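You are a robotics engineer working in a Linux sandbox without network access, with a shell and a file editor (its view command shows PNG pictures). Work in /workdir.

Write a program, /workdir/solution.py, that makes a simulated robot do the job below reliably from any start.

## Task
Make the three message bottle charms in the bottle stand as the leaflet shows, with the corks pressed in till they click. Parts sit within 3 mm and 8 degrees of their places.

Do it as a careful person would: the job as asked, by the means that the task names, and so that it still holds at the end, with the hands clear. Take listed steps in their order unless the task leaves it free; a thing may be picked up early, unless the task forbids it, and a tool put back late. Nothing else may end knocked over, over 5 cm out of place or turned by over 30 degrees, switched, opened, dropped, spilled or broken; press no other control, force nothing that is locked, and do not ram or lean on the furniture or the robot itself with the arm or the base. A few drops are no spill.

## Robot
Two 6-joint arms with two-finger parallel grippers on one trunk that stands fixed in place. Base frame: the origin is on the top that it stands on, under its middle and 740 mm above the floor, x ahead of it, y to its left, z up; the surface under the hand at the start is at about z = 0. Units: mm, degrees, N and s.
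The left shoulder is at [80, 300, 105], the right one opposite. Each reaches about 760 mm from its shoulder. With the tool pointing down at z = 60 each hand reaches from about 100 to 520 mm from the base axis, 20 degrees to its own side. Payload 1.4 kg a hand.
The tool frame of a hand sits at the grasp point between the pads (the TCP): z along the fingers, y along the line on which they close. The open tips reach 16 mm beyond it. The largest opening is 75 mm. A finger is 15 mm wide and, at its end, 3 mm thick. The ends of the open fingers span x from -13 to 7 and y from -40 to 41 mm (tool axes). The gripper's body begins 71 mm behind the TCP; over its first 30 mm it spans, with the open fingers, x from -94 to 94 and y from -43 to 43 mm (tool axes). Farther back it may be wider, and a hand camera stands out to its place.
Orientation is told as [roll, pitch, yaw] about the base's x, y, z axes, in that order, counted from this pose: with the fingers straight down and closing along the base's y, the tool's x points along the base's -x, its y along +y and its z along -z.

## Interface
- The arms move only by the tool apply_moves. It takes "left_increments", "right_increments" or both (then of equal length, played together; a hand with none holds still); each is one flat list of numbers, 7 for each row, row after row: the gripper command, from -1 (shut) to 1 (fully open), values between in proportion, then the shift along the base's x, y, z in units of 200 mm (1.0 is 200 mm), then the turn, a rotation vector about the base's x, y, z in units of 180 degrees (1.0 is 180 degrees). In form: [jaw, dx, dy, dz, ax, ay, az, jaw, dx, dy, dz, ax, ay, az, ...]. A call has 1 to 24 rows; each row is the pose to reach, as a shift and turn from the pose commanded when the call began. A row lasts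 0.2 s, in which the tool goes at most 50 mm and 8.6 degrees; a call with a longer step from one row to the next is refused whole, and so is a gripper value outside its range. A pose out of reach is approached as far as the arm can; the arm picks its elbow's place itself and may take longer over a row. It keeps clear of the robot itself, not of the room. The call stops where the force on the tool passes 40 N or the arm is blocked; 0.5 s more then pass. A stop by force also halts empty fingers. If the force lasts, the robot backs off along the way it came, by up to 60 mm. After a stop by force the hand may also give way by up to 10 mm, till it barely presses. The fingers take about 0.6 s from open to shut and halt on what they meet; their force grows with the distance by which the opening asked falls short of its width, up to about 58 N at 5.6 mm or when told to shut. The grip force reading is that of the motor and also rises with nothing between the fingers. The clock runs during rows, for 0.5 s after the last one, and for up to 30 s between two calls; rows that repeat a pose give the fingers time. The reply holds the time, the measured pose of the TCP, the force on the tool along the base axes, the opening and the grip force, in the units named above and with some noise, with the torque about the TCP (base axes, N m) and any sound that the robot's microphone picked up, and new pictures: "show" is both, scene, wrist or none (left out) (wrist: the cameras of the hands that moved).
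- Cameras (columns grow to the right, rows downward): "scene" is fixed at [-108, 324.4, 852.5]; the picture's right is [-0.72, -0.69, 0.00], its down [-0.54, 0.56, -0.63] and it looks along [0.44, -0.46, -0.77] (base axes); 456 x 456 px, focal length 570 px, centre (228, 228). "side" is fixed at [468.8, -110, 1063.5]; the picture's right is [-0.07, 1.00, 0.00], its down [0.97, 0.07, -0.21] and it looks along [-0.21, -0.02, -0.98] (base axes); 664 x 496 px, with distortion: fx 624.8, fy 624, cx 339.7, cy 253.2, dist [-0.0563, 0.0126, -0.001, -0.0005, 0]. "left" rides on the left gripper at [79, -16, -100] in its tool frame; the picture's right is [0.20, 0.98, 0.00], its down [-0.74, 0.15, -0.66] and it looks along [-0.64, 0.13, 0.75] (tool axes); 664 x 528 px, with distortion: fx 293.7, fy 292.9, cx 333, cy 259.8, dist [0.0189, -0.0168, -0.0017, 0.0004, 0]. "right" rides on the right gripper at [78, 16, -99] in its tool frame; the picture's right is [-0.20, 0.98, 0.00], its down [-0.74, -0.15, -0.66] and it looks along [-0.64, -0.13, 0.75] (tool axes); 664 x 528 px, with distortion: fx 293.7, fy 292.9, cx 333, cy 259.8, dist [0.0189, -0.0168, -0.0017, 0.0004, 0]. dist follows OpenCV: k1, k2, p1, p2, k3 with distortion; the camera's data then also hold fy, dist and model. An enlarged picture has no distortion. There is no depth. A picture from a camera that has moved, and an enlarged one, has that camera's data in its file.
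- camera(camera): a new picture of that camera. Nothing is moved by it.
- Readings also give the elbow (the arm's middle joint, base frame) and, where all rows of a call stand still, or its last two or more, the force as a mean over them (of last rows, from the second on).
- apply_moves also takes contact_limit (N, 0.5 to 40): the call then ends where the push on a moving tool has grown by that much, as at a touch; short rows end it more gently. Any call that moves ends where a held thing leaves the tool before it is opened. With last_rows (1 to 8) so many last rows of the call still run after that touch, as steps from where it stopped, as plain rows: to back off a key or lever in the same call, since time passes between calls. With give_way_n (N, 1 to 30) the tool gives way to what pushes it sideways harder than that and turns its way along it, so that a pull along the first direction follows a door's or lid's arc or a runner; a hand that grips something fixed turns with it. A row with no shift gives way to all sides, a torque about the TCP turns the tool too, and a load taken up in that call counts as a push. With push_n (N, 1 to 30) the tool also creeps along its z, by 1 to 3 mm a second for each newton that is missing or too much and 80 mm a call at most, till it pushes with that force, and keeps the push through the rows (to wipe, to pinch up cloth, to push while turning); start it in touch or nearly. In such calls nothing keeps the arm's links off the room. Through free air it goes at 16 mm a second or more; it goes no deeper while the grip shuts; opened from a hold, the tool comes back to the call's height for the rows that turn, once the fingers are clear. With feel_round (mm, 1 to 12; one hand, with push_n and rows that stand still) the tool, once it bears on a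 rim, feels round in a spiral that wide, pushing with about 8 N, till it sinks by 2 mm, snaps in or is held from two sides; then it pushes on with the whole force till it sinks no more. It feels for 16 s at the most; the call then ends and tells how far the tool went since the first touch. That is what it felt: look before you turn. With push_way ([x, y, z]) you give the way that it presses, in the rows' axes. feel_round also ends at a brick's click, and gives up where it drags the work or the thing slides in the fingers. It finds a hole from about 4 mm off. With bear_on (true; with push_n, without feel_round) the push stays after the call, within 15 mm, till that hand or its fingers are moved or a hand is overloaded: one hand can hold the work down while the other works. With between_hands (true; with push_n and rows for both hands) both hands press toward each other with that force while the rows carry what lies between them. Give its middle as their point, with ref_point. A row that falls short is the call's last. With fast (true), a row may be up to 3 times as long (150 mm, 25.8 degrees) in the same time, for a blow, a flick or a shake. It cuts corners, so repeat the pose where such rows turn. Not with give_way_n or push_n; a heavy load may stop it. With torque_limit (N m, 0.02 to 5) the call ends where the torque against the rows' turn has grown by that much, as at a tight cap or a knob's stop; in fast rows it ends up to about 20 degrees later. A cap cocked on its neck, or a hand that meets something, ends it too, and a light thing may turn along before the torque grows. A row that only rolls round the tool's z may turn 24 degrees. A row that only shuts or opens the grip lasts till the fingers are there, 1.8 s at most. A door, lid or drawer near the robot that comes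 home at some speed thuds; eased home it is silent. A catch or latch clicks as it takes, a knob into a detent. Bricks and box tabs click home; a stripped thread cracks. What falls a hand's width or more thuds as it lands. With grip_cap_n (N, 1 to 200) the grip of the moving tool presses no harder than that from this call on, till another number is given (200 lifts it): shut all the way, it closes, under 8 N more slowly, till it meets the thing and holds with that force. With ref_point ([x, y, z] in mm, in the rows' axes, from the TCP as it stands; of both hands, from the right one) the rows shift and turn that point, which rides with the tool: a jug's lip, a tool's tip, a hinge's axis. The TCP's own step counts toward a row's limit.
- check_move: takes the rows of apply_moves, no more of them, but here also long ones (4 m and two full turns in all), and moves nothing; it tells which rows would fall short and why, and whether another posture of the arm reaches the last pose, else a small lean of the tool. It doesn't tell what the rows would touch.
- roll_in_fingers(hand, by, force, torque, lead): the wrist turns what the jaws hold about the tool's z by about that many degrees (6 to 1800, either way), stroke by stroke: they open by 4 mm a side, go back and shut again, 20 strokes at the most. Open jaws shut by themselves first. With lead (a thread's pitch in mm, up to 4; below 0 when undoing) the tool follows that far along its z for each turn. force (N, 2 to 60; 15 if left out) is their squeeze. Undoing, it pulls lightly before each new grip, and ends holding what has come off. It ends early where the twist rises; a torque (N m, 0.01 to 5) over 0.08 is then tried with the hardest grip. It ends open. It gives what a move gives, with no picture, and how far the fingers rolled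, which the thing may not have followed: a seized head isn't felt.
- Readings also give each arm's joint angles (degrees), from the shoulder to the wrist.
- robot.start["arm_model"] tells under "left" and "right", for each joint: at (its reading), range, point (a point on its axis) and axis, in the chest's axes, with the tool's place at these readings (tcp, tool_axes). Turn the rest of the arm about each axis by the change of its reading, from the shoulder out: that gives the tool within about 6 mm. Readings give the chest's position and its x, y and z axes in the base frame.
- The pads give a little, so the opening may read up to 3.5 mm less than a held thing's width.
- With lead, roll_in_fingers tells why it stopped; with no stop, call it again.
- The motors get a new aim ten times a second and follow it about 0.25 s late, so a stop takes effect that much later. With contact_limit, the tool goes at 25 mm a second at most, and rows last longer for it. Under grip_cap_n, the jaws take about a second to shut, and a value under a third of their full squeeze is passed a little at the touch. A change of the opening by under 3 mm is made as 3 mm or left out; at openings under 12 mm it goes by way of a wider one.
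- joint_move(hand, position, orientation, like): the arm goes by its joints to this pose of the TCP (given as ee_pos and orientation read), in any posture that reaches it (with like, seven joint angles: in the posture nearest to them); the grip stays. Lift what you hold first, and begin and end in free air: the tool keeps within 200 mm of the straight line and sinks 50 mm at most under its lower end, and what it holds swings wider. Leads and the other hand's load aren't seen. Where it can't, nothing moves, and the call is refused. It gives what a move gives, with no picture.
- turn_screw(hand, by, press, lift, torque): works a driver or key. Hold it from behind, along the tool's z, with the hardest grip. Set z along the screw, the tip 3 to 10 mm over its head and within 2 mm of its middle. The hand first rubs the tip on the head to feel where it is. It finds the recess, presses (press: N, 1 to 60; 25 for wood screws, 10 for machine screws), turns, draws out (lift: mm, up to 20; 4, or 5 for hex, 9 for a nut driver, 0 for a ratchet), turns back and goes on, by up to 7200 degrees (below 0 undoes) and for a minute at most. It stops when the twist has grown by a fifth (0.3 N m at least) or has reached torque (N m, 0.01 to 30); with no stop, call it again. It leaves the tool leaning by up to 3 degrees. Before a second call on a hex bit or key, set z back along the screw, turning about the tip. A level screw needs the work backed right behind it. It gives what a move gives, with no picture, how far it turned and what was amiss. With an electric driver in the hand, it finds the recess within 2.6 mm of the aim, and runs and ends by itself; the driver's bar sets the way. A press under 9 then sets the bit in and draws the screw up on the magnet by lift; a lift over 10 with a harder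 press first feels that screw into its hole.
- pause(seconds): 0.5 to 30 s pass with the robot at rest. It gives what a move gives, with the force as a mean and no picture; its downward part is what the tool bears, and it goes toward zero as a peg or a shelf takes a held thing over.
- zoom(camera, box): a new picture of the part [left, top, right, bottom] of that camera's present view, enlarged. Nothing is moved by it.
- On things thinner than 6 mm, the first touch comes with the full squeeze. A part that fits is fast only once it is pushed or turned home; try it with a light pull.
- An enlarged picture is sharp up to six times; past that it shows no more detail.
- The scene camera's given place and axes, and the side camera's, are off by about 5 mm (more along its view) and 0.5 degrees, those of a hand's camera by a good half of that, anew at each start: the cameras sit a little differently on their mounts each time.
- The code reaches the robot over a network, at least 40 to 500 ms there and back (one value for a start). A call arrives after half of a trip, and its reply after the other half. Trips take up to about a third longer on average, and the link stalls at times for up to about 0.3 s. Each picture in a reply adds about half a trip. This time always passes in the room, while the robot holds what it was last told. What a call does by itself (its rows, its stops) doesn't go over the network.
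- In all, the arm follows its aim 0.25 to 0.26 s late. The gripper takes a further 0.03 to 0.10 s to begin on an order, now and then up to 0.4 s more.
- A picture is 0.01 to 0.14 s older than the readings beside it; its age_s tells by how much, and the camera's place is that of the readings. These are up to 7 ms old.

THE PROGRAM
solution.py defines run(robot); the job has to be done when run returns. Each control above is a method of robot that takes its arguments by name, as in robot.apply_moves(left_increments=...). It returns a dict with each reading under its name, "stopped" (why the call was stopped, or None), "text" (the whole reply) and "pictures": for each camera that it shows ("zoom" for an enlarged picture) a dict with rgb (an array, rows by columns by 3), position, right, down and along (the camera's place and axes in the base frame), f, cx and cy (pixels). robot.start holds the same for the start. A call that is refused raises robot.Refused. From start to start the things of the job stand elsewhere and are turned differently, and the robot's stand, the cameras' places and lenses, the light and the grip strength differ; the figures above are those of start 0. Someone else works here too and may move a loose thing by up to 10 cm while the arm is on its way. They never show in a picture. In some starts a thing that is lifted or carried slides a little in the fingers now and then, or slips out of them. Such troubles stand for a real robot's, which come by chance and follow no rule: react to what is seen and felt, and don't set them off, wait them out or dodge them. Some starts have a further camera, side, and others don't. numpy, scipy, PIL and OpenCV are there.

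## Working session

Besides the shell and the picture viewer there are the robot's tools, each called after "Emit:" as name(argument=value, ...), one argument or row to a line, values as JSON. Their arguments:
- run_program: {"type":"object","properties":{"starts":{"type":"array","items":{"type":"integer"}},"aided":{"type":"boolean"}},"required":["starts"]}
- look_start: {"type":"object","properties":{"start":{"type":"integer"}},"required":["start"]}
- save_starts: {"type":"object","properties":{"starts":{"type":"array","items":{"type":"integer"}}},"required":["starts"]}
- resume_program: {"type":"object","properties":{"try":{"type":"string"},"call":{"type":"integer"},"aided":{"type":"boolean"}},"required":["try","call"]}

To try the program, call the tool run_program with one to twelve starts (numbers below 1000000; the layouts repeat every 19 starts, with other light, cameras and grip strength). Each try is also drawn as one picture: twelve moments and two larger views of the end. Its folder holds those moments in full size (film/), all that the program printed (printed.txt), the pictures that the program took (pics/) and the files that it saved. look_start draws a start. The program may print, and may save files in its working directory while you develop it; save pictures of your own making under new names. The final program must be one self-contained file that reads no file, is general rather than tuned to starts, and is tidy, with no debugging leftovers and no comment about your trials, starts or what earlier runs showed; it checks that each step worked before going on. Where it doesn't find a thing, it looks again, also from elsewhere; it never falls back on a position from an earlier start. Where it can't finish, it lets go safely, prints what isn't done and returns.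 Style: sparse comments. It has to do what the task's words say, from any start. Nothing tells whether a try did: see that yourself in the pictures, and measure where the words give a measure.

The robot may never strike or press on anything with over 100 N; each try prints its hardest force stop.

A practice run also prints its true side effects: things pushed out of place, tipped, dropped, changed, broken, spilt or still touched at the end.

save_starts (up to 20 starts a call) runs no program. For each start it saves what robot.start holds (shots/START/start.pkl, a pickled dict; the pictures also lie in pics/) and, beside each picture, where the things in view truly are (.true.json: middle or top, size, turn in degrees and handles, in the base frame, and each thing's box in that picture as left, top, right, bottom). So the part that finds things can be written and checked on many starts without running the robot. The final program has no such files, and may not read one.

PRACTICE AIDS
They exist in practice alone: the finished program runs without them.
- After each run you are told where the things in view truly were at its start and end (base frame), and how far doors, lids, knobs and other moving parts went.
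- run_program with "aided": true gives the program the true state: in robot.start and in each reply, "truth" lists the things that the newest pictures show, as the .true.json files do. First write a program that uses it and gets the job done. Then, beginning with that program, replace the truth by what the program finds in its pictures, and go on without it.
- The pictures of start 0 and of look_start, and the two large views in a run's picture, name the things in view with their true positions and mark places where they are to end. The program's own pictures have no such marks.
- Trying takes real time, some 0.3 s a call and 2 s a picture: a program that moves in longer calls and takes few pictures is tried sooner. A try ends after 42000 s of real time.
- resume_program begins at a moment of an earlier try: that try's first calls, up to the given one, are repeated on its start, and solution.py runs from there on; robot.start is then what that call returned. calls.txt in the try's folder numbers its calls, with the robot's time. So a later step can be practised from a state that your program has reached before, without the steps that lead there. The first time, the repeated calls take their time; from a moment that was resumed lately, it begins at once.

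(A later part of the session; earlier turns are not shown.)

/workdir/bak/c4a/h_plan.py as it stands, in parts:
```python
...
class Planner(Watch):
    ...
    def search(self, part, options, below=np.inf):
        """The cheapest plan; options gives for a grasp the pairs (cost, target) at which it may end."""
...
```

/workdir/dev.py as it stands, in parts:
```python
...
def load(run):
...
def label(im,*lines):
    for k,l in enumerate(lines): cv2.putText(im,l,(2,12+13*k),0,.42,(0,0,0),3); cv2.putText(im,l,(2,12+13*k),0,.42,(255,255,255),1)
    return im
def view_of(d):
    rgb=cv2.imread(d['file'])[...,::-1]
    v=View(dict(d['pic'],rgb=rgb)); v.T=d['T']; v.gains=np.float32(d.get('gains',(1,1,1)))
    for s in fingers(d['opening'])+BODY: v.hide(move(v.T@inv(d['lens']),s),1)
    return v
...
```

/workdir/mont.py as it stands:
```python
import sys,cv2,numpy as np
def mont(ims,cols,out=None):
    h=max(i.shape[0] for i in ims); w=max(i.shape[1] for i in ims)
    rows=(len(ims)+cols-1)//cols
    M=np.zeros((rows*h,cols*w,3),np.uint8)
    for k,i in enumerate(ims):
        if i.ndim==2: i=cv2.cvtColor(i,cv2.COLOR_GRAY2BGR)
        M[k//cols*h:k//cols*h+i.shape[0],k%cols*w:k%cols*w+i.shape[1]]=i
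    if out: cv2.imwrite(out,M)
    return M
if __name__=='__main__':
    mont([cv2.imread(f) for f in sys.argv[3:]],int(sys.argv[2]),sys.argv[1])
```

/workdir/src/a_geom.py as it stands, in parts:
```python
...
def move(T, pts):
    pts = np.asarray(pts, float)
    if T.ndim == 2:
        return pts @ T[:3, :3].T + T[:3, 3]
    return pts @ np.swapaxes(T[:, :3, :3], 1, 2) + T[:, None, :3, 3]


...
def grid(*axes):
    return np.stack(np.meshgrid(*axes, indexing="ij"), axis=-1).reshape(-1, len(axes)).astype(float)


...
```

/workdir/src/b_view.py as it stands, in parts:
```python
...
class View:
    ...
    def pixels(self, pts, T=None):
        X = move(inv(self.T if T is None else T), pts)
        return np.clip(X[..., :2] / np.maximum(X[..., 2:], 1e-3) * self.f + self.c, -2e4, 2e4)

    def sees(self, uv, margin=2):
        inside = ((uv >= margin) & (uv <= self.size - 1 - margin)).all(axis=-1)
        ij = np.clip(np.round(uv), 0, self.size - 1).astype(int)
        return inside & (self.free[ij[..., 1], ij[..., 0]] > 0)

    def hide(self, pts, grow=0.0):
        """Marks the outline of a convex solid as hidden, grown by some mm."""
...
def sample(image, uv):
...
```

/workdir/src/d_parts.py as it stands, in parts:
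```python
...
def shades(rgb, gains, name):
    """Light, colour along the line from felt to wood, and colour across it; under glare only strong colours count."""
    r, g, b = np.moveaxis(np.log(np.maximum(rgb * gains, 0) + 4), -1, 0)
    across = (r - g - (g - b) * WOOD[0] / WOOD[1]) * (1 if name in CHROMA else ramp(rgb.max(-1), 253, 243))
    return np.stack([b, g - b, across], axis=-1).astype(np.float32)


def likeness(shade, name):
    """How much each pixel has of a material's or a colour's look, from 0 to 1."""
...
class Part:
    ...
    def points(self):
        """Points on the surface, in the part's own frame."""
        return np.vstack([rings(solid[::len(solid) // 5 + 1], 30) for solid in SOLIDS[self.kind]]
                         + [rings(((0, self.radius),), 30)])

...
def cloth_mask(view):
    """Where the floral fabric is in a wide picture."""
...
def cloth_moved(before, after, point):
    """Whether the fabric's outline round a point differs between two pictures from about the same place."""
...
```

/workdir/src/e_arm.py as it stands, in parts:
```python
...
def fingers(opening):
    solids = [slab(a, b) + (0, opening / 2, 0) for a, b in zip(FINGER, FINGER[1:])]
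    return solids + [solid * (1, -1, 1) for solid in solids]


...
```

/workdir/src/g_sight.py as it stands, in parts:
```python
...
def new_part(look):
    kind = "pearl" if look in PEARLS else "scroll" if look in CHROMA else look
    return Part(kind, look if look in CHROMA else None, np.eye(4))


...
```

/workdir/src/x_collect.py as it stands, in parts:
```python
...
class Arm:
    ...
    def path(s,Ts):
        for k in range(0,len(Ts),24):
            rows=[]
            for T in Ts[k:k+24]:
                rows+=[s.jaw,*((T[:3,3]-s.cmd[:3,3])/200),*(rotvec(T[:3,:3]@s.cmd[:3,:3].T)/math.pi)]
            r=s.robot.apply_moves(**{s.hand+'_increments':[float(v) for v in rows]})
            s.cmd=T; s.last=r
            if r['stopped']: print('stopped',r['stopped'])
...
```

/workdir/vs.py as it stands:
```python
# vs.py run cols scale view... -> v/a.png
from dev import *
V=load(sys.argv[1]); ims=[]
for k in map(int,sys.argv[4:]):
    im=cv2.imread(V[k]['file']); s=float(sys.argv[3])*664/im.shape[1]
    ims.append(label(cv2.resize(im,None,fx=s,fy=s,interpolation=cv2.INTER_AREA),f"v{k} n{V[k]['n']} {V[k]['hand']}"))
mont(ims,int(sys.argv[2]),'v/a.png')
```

Emit:
resume_program(
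  try="038_start203",
  call=194,
)

```text
start 203: the program ran to its end; ended at 354 s after 7 calls; force stops 0; side effects: vial is still touched; picture: runs/040_start203/film.png
truly, at the start (base frame, mm): charm bottle middle [420.0, -13.0, 10.0], turned 89.0 degrees; pink glass pearl middle [223.0, -369.0, 7.0], turned -2.0 degrees; blue paper scroll middle [271.0, -566.0, 23.0], turned 58.0 degrees; charm bottle middle [382.0, 181.0, 10.0], turned 179.0 degrees; yellow glass pearl middle [288.0, -461.0, 15.0], turned 153.0 degrees; green paper scroll middle [225.0, -415.0, 23.0], turned 165.0 degrees; charm bottle middle [262.0, 120.0, 37.0], turned -113.0 degrees; teal glass pearl middle [240.0, -571.0, 15.0], turned -61.0 degrees; red paper scroll middle [237.0, -494.0, 23.0], turned -18.0 degrees; cork stopper middle [402.0, 86.0, 10.0], turned -101.0 degrees; cork stopper middle [466.0, -57.0, 10.0], turned 8.0 degrees; cork stopper middle [209.0, 125.0, 18.0], turned 39.0 degrees; bottle charm leaflet middle [521.0, -321.0, 133.0], turned -91.0 degrees; floral fabric middle [288.0, 280.0, 22.0], its own corners [[220.0, 370.0, 5.0], [161.0, 274.0, 0.0], [300.0, 191.0, 24.0], [410.0, 196.0, 1.0]], 23% lying open; bottle stand middle [217.0, -247.0, 11.0], turned -90.0 degrees; purple paper scroll middle [317.0, -527.0, 23.0], turned -90.0 degrees
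truly, at the end (base frame, mm): charm bottle middle [217.0, -247.0, 41.0], turned -179.0 degrees; pink glass pearl middle [223.0, -369.0, 7.0], turned -2.0 degrees; blue paper scroll middle [271.0, -566.0, 23.0], turned 58.0 degrees; charm bottle middle [380.0, 179.0, 50.0], turned 179.0 degrees; yellow glass pearl middle [288.0, -461.0, 15.0], turned 153.0 degrees; green paper scroll middle [225.0, -415.0, 23.0], turned 165.0 degrees; charm bottle middle [217.0, -191.0, 41.0], turned -172.0 degrees; teal glass pearl middle [240.0, -571.0, 15.0], turned -61.0 degrees; red paper scroll middle [237.0, -494.0, 23.0], turned -18.0 degrees; cork stopper middle [402.0, 86.0, 10.0], turned -101.0 degrees; cork stopper middle [466.0, -57.0, 10.0], turned 8.0 degrees; cork stopper middle [209.0, 125.0, 18.0], turned 45.0 degrees; floral fabric middle [287.0, 281.0, 23.0], its own corners [[221.0, 370.0, 5.0], [161.0, 274.0, 0.0], [302.0, 190.0, 22.0], [402.0, 199.0, 2.0]], 22% lying open; bottle board middle [257.0, 8.0, 10.0], turned -90.0 degrees; bottle stand middle [217.0, -247.0, 11.0], turned -90.0 degrees; bottle charm leaflet middle [521.0, -321.0, 133.0], turned -91.0 degrees
```

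View /workdir/runs/040_start203/exp.png

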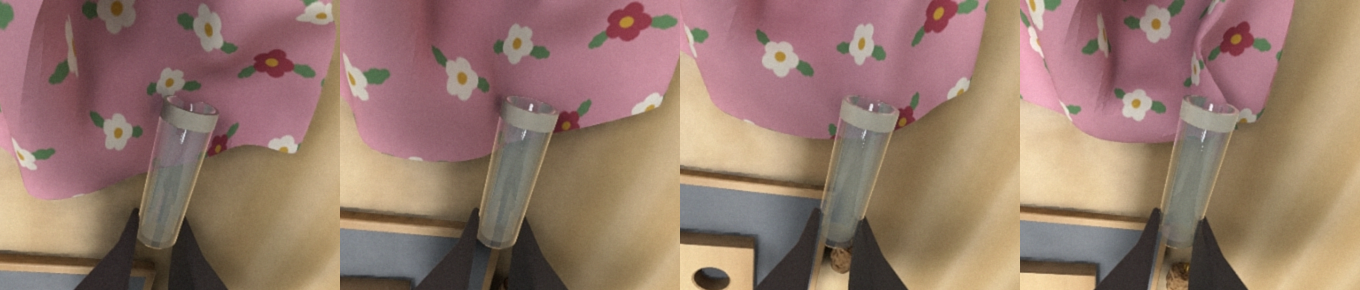

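```bash
cd /workdir; grep -h PINCH runs/*/log.txt | cut -c1-230 | sed -E 's/ +/ /g'; grep -H -E "LIFT" runs/*/log.txt | grep -c alone; grep -H -E "LIFT CAUGHT" runs/*/log.txt
```

```text
[206 24s] PINCH flat tcp [414.5 197.7 41.9] corners [300. 191. 23. 410. 196. 1.] moved [1. 0. 1. 0.] [0. 0. 0.]
[215 46s] PINCH flat tcp [413.5 198.2 36. ] corners [300. 191. 24. 410. 196. 1.] moved [0. 0. 0. 0.] [0. 0. 0.]
[224 74s] PINCH flat tcp [413.9 197.9 31.3] corners [300. 191. 24. 410. 196. 1.] moved [0. 0. 0. 0.] [0. 0. 0.]
[233 108s] PINCH flat tcp [413.6 197.8 26.2] corners [300. 191. 24. 410. 196. 1.] moved [0. 0. 0. 0.] [0. 0. 0.]
[242 141s] PINCH flat tcp [414.5 197.9 23.2] corners [300. 191. 24. 410. 196. 1.] moved [0. 0. 0. 0.] [0. 0. 0.]
[251 177s] PINCH flat tcp [412.7 198.2 20.5] corners [300. 191. 24. 410. 196. 1.] moved [0. 0. 1. 0.] [0. 0. 0.]
[260 211s] PINCH flat tcp [413.7 198.4 18.3] corners [300. 191. 23. 410. 196. 1.] moved [1. 0. 4. 1.] [ 2. 0. -1.]
[270 222s] PINCH raised, wide side away tcp [299.2 142.7 28.5] corners [302. 190. 20. 410. 197. 0.] moved [0. 0. 0. 0.] [0. 0. 0.]
[279 230s] PINCH raised, wide side away tcp [300.6 150. 28.8] corners [302. 190. 20. 410. 197. 0.] moved [0. 0. 0. 0.] [0. 0. 0.]
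[288 239s] PINCH raised, wide side away tcp [299.4 155.8 28. ] corners [302. 190. 20. 410. 197. 0.] moved [0. 0. 0. 0.] [0. 0. 0.]
[297 252s] PINCH raised, wide side away tcp [300. 160.9 28.3] corners [302. 190. 20. 410. 197. 0.] moved [1. 0. 0. 0.] [0. 0. 0.]
[306 263s] PINCH raised, wide side away tcp [299.3 165.7 27.2] corners [302. 190. 20. 410. 197. 0.] moved [1. 0. 0. 0.] [0. 0. 0.]
[315 283s] PINCH raised, wide side away tcp [300.2 171.8 28.3] corners [302. 190. 20. 410. 197. 0.] moved [0. 0. 0. 0.] [0. 0. 0.]
[324 302s] PINCH raised, wide side away tcp [300.1 176.7 27. ] corners [302. 190. 20. 410. 197. 0.] moved [0. 0. 0. 0.] [0. 0. 0.]
[333 320s] PINCH raised, wide side away tcp [300.8 179.8 27.8] corners [302. 190. 20. 410. 197. 0.] moved [0. 0. 0. 0.] [0. 0. 0.]
[212 44s] PINCH narrow side -20 tcp [384.2 160.4 21.9] [ 0. -0. -1.] x [-0.02 1. -0. ] moved [1. 0. 1. 4.] [0. 1. 1.] [[307.0, -187.0, 10.0], [382.0, 181.0, 41.0], [216.0, -247.0, 41.0]]
[228 80s] PINCH narrow side -12 tcp [384.5 168.6 22. ] [ 0. -0. -1.] x [-0.02 1. -0. ] moved [0. 0. 1. 1.] [0. 0. 0.] [[307.0, -187.0, 10.0], [381.0, 183.0, 41.0], [216.0, -247.0, 41.0]]
[245 114s] PINCH plan, opening 16 tcp [383.5 149.9 17.7] [ 0.03 0.68 -0.73] x [ 0.05 -0.73 -0.68] moved [0. 0. 0. 1.] [-1. 0. 0.] [[307.0, -187.0, 10.0], [382.0, 181.0, 39.0], [216.0, -247.0, 41.0]]
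[261 147s] PINCH plan, shut tcp [383.6 150.9 19. ] [ 0.03 0.68 -0.73] x [ 0.05 -0.73 -0.68] moved [0. 0. 1. 1.] [0. 0. 0.] [[307.0, -187.0, 10.0], [381.0, 182.0, 38.0], [216.0, -247.0, 41.0]]
41
runs/026_start51/log.txt:[214 61s] LIFT CAUGHT
runs/027_start71/log.txt:[191 508s] LIFT CAUGHT
runs/030_start89/log.txt:[202 413s] LIFT CAUGHT
runs/031_start89/log.txt:[176 324s] LIFT CAUGHT
runs/031_start90/log.txt:[222 420s] LIFT CAUGHT
runs/038_start222/log.txt:[161 421s] LIFT CAUGHT
```

```bash
cd /workdir; grep -B22 -A32 "LIFT CAUGHT" runs/031_start90/log.txt | grep -E "look|LIFT|jaw 0|PLAN" | cut -c1-170; cat > t62.py <<'E'
from dev import *
import re
pairs=[]
for run in sorted(os.listdir('runs')):
    f=f'runs/{run}/log.txt'
    if not os.path.exists(f) or not glob.glob(f'runs/{run}/pics/*.png') or not os.path.exists(f'runs/{run}/views.pkl'): continue
    L=open(f).read().split('\n'); 
    for i,l in enumerate(L):
        if 'LIFT' in l:
            looks=[int(re.search(r'look v(\d+)',x).group(1)) for x in L[:i] if ' look v' in x]
            fol=[x for x in L[:i] if 'PLAN' in x][-1]
            place=np.array(re.search(r'\[([^\]]*)\] \[',fol.split('PLAN')[1]).group(1).split(),float)
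            pairs.append((run,looks[-2],looks[-1],l.split()[-1],fol.split('PLAN')[1].split()[0],place))
pickle.dump(pairs,open('v/pairs.pkl','wb'))
for p in pairs: print(p)
E
python3 t62.py
```

```text
[201 387s] look v80 left [-56.   2.  26.  60.  -3.  32.] ['bo'] inno [0.57 0.09]
[209 399s] look v82 left [-56.   3.  26.  59.  -3.  32.] ['bo'] inno [0.55 0.09]
[210 403s] PLAN bottle [226. 134.  10.] [-0.  1.  0.] right relay cost 69 at [18.8  0.   3.1] lean 118 open 33.5 fab 27 3s
[214 411s] look v84 right [ 69.  30.  -9.  40. -10. -19.] [] inno [0.75 0.07]
[220 417s]   jaw 0 {'grip_cap_n': 35} 19.1 29.8
[222 420s] look v86 right [ 69.  30.  -8.  40. -10. -19.] [] inno [0.63 0.05]
[222 420s] LIFT CAUGHT
[224 422s] look v87 right [ 72.  28.  -5.  38.  -8. -17.] [] inno [0.46 0.09]
[232 432s] look v89 right [ 72.  28.  -4.  37.  -8. -16.] [] inno [0.24 0.04]
[233 438s] PLAN bottle [201. 135.  10.] [-0.  1. -0.] left relay cost 33 at [22. -0. 12.] lean -90 open 33.5 fab 21 5s
[237 446s] look v91 left [-61.  -1.  28.  60.  -4.  27.] ['bo'] inno [0.44 0.17]
[245 454s]   jaw 0 {'grip_cap_n': 35} 19.1 30.1
[247 456s] look v95 left [-61.  -0.  30.  59.  -4.  27.] ['bo'] inno [1.19 0.14]
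[247 456s] LIFT alone
[249 459s] look v96 left [-79.  15.   9.  64.  -4.  25.] ['bo'] inno [0.16 0.11]
[257 469s] look v98 left [-78.  15.  10.  63.  -3.  26.] ['bo'] inno [0.51 0.06]
('031_start89', 65, 69, 'CAUGHT', 'bottle', array([380., 181.,  10.]))
('031_start89', 74, 78, 'alone', 'bottle', array([409., 161.,  10.]))
('031_start89', 278, 280, 'alone', 'cork', array([400.,  87.,  10.]))
('031_start90', 77, 79, 'alone', 'bottle', array([350., 134.,  10.]))
('031_start90', 84, 86, 'CAUGHT', 'bottle', array([226., 134.,  10.]))
('031_start90', 91, 95, 'alone', 'bottle', array([201., 135.,  10.]))
('031_start96', 187, 189, 'alone', 'cork', array([474., 210.,  10.]))
('038_start119', 188, 190, 'alone', 'cork', array([232., 117.,  10.]))
('038_start120', 126, 130, 'alone', 'cork', array([254., 138.,  18.]))
('038_start120', 171, 174, 'alone', 'cork', array([347., 200.,  10.]))
('038_start121', 73, 75, 'alone', 'bottle', array([401., 173.,  38.]))
('038_start121', 147, 149, 'alone', 'cork', array([464., 201.,  14.]))
('038_start123', 70, 74, 'alone', 'bottle', array([243.,  90.,  38.]))
('038_start123', 182, 185, 'alone', 'cork', array([233.,  35.,  18.]))
('038_start184', 73, 77, 'alone', 'bottle', array([379., 181.,  10.]))
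('038_start203', 80, 84, 'alone', 'bottle', array([381., 183.,  10.]))
('038_start222', 66, 70, 'CAUGHT', 'bottle', array([380., 181.,  10.]))
('038_start222', 75, 77, 'alone', 'bottle', array([407., 164.,  10.]))
```

```bash
cd /workdir; python3 vs.py 031_start90 4 0.52 77 79 84 86 87 89 91 95
```

```text
(no output)
```

View /workdir/v/a.png

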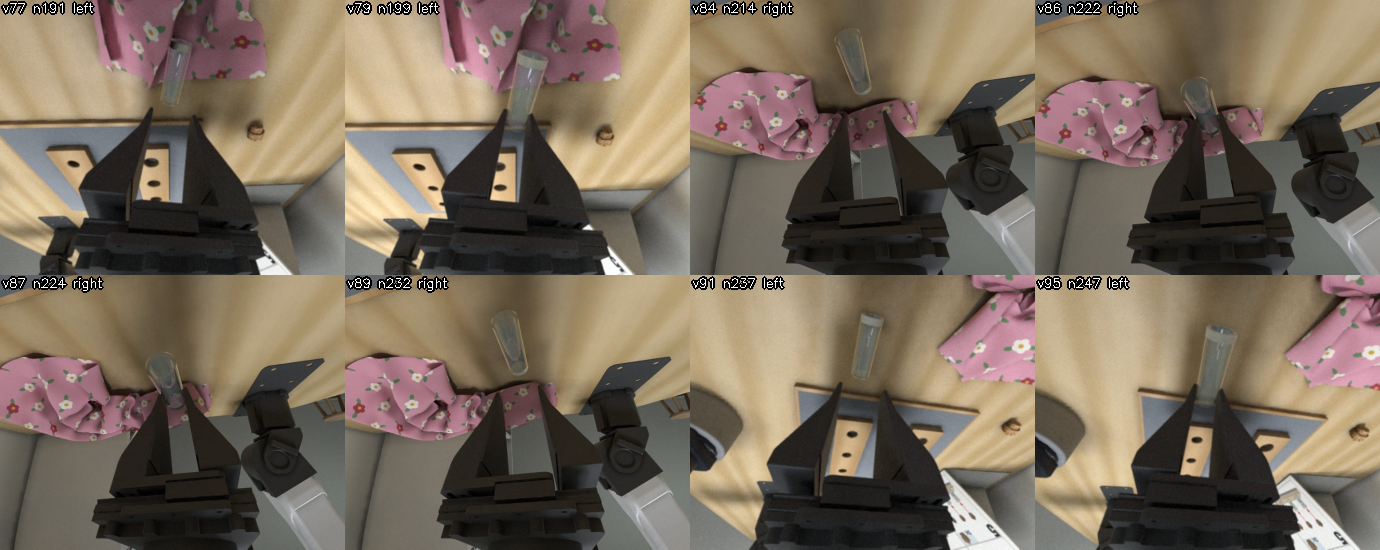

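```bash
cd /workdir; sed -n 1,90p src/b_view.py; cat > t63.py <<'E'
from dev import *
pairs=pickle.load(open('v/pairs.pkl','rb'))
def full(d):
    v=view_of(d)
    for s in fingers(d['opening'])+BODY: v.hide(move(v.T@inv(d['lens']),s),1)
    return v
ims=[]
for run,a,b,res,kind,place in pairs:
    V=load(run); A,B=full(V[a]),full(V[b])
    part=new_part(kind); pts=move(V[b]['tool']@V[b]['grasp'],part.points())
    B.hide(pts,3.0); A.hide(pts-HOVER*EZ,3.0)
    span=np.arange(-90,91,1.0); P=(place*(1,1,0)+grid(span,span,[12])).reshape(len(span),-1,3)
    seen=A.sees(A.pixels(P))&B.sees(B.pixels(P))
    g=[sample(v.rgb,v.pixels(P)) for v in (A,B)]
    m=[sample(cloth_mask(v),v.pixels(P))>0 for v in (A,B)]
    grey=[np.clip(x[...,1]/x[...,0].clip(1)*200,0,255).astype(np.uint8) for x in g]
    pink=[sample((likeness(shades(v.rgb,v.gains,'pink'),'pink')>0.5).astype(np.uint8),v.pixels(P))>0 for v in (A,B)]
    ch=((pink[0]!=pink[1])&seen&(m[0]|m[1])).astype(np.uint8)
    areas=[int(cv2.morphologyEx(ch,cv2.MORPH_OPEN,np.ones((k,k))).sum()) for k in (3,4,5,6,8)]
    print(run,a,b,res,kind,'old',cloth_moved(A,B,place),'gap %.1f %.1f'%gap(A.T,B.T),'cloth',int(((m[0]|m[1])&seen).sum()),areas)
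    im=np.dstack([pink[0]*255,pink[1]*255,pink[1]*255]).astype(np.uint8); im[~seen]//=4; im[~seen]+=40
    ims.append(label(im,f'{run[9:]} v{a} {res}'))
mont(ims,6,'v/a.png')
E
python3 t63.py
```

```text
# ---------------------------------------------------------------- pictures

class View:
    """An undistorted picture with its pinhole model and its pose T in the room."""

    def __init__(self, pic):
        rgb = np.ascontiguousarray(pic["rgb"])
        self.f = float(pic["f"])
        self.c = np.array([pic["cx"], pic["cy"]]) - 0.5
        self.size = np.array(rgb.shape[1::-1])
        if pic.get("dist") is not None:
            K = np.array([[self.f, 0, self.c[0]], [0, pic.get("fy", self.f), self.c[1]], [0, 0, 1]])
            even = K.copy()
            even[1, 1] = self.f
            maps = cv2.initUndistortRectifyMap(K, np.asarray(pic["dist"], float), None, even, rgb.shape[1::-1],
                                               cv2.CV_32FC1)
            rgb = cv2.remap(rgb, *maps, cv2.INTER_CUBIC, borderMode=cv2.BORDER_REPLICATE)
        self.rgb = cv2.GaussianBlur(rgb.astype(np.float32), (0, 0), 0.7)
        axes = np.array([pic["right"], pic["down"], pic["along"]], float).T
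        self.told = self.T = pose(Rotation.from_matrix(axes).as_matrix(), pic["position"])
        self.free = np.ones(rgb.shape[:2], np.uint8)
        self.gains = np.ones(3, np.float32)

    @property
    def eye(self):
        return self.T[:3, 3]

    def pixels(self, pts, T=None):
        X = move(inv(self.T if T is None else T), pts)
        return np.clip(X[..., :2] / np.maximum(X[..., 2:], 1e-3) * self.f + self.c, -2e4, 2e4)

    def sees(self, uv, margin=2):
        inside = ((uv >= margin) & (uv <= self.size - 1 - margin)).all(axis=-1)
        ij = np.clip(np.round(uv), 0, self.size - 1).astype(int)
        return inside & (self.free[ij[..., 1], ij[..., 0]] > 0)

    def hide(self, pts, grow=0.0):
        """Marks the outline of a convex solid as hidden, grown by some mm."""
        X = move(inv(self.T), pts)
        X = X[X[:, 2] > 8]
        if len(X) > 2:
            uv = X[:, :2] / X[:, 2:] * self.f + self.c
            uv = (uv[:, None] + bearing(np.arange(0, 360, 45))[:, :2] * (grow * self.f / X[:, 2])[:, None, None])
            cv2.fillConvexPoly(self.free, cv2.convexHull(np.round(uv).astype(np.int32).reshape(-1, 2)), 0)

    def from_above(self, low, high, step, z):
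        """The picture laid on a level plane: colours, where they count, and the places."""
        xs, ys = np.meshgrid(np.arange(low[0], high[0], step), np.arange(low[1], high[1], step))
        pts = np.dstack([xs, ys, np.full(xs.shape, float(z))])
        uv = self.pixels(pts)
        blur = 0.4 * step * self.f / (self.eye[2] - z)
        image = cv2.GaussianBlur(self.rgb, (0, 0), blur) if blur > 0.8 else self.rgb
        return sample(image, uv), self.sees(uv) & (unit(pts - self.eye)[..., 2] < -0.4), pts


def sample(image, uv):
    uv = np.asarray(uv, np.float32)
    if not uv.size:
        return np.zeros(uv.shape[:-1] + image.shape[2:], np.float32)
    table = uv.reshape(-1, uv.shape[-2], 2)
    out = [cv2.remap(image, part[..., 0], part[..., 1], cv2.INTER_LINEAR, borderMode=cv2.BORDER_REPLICATE)
           for part in np.array_split(table, len(table) // 30000 + 1)]
    return np.concatenate(out).reshape(uv.shape[:-1] + image.shape[2:])


def blueness(rgb):
    return np.log((rgb[..., 2] + 8) / (rgb[..., 0] + 8))


def peak(rows, steps):
    """Place and height of each row's maximum, to a fraction of a step."""
    k = rows.argmax(1)
    inner = (k > 0) & (k < rows.shape[1] - 1)
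    k = np.clip(k, 1, rows.shape[1] - 2)
    a, b, c = (rows[np.arange(len(k)), k + d] for d in (-1, 0, 1))
    fraction = np.clip(0.5 * (a - c) / np.minimum(a - 2 * b + c, -1e-6), -1, 1)
    return steps[k] + fraction * (steps[1] - steps[0]), b * inner


def image_normals(view, pts, along, out, T=None):
    uv = view.pixels(pts, T)
    t = view.pixels(pts + 0.2 * along, T) - uv
    n = unit(np.stack([-t[:, 1], t[:, 0]], axis=1))
    return uv, n * np.where(((view.pixels(pts + 0.2 * out, T) - uv) * n).sum(1) < 0, -1, 1)[:, None]
031_start89 65 69 CAUGHT bottle old True gap 2.6 1.4 cloth 6091 [2498, 2206, 1882, 1742, 1445]
031_start89 74 78 alone bottle old False gap 4.0 1.4 cloth 8412 [1406, 984, 583, 342, 64]
031_start89 278 280 alone cork old False gap 12.4 1.5 cloth 4409 [294, 210, 143, 128, 0]
031_start90 77 79 alone bottle old False gap 4.9 1.0 cloth 6442 [32, 10, 15, 0, 0]
031_start90 84 86 CAUGHT bottle old True gap 6.1 0.8 cloth 4609 [27, 0, 0, 0, 0]
031_start90 91 95 alone bottle old False gap 7.1 0.6 cloth 637 [0, 0, 0, 0, 0]
031_start96 187 189 alone cork old False gap 10.7 1.5 cloth 10818 [662, 154, 0, 0, 0]
038_start119 188 190 alone cork old False gap 10.9 0.7 cloth 3246 [0, 0, 0, 0, 0]
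038_start120 126 130 alone cork old False gap 5.3 1.4 cloth 0 [0, 0, 0, 0, 0]
038_start120 171 174 alone cork old False gap 7.7 1.1 cloth 7496 [0, 0, 0, 0, 0]
038_start121 73 75 alone bottle old False gap 3.1 0.4 cloth 2278 [0, 0, 0, 0, 0]
038_start121 147 149 alone cork old False gap 7.6 2.9 cloth 6741 [0, 0, 0, 0, 0]
038_start123 70 74 alone bottle old False gap 1.9 0.3 cloth 269 [0, 0, 0, 0, 0]
038_start123 182 185 alone cork old False gap 3.1 0.8 cloth 13 [0, 0, 0, 0, 0]
038_start184 73 77 alone bottle old False gap 3.9 1.2 cloth 5357 [108, 36, 0, 0, 0]
038_start203 80 84 alone bottle old False gap 14.7 5.4 cloth 5816 [1400, 978, 715, 460, 113]
038_start222 66 70 CAUGHT bottle old True gap 7.5 0.6 cloth 6817 [2304, 1933, 1531, 1169, 780]
038_start222 75 77 alone bottle old False gap 7.5 0.8 cloth 7695 [0, 0, 0, 0, 0]
```

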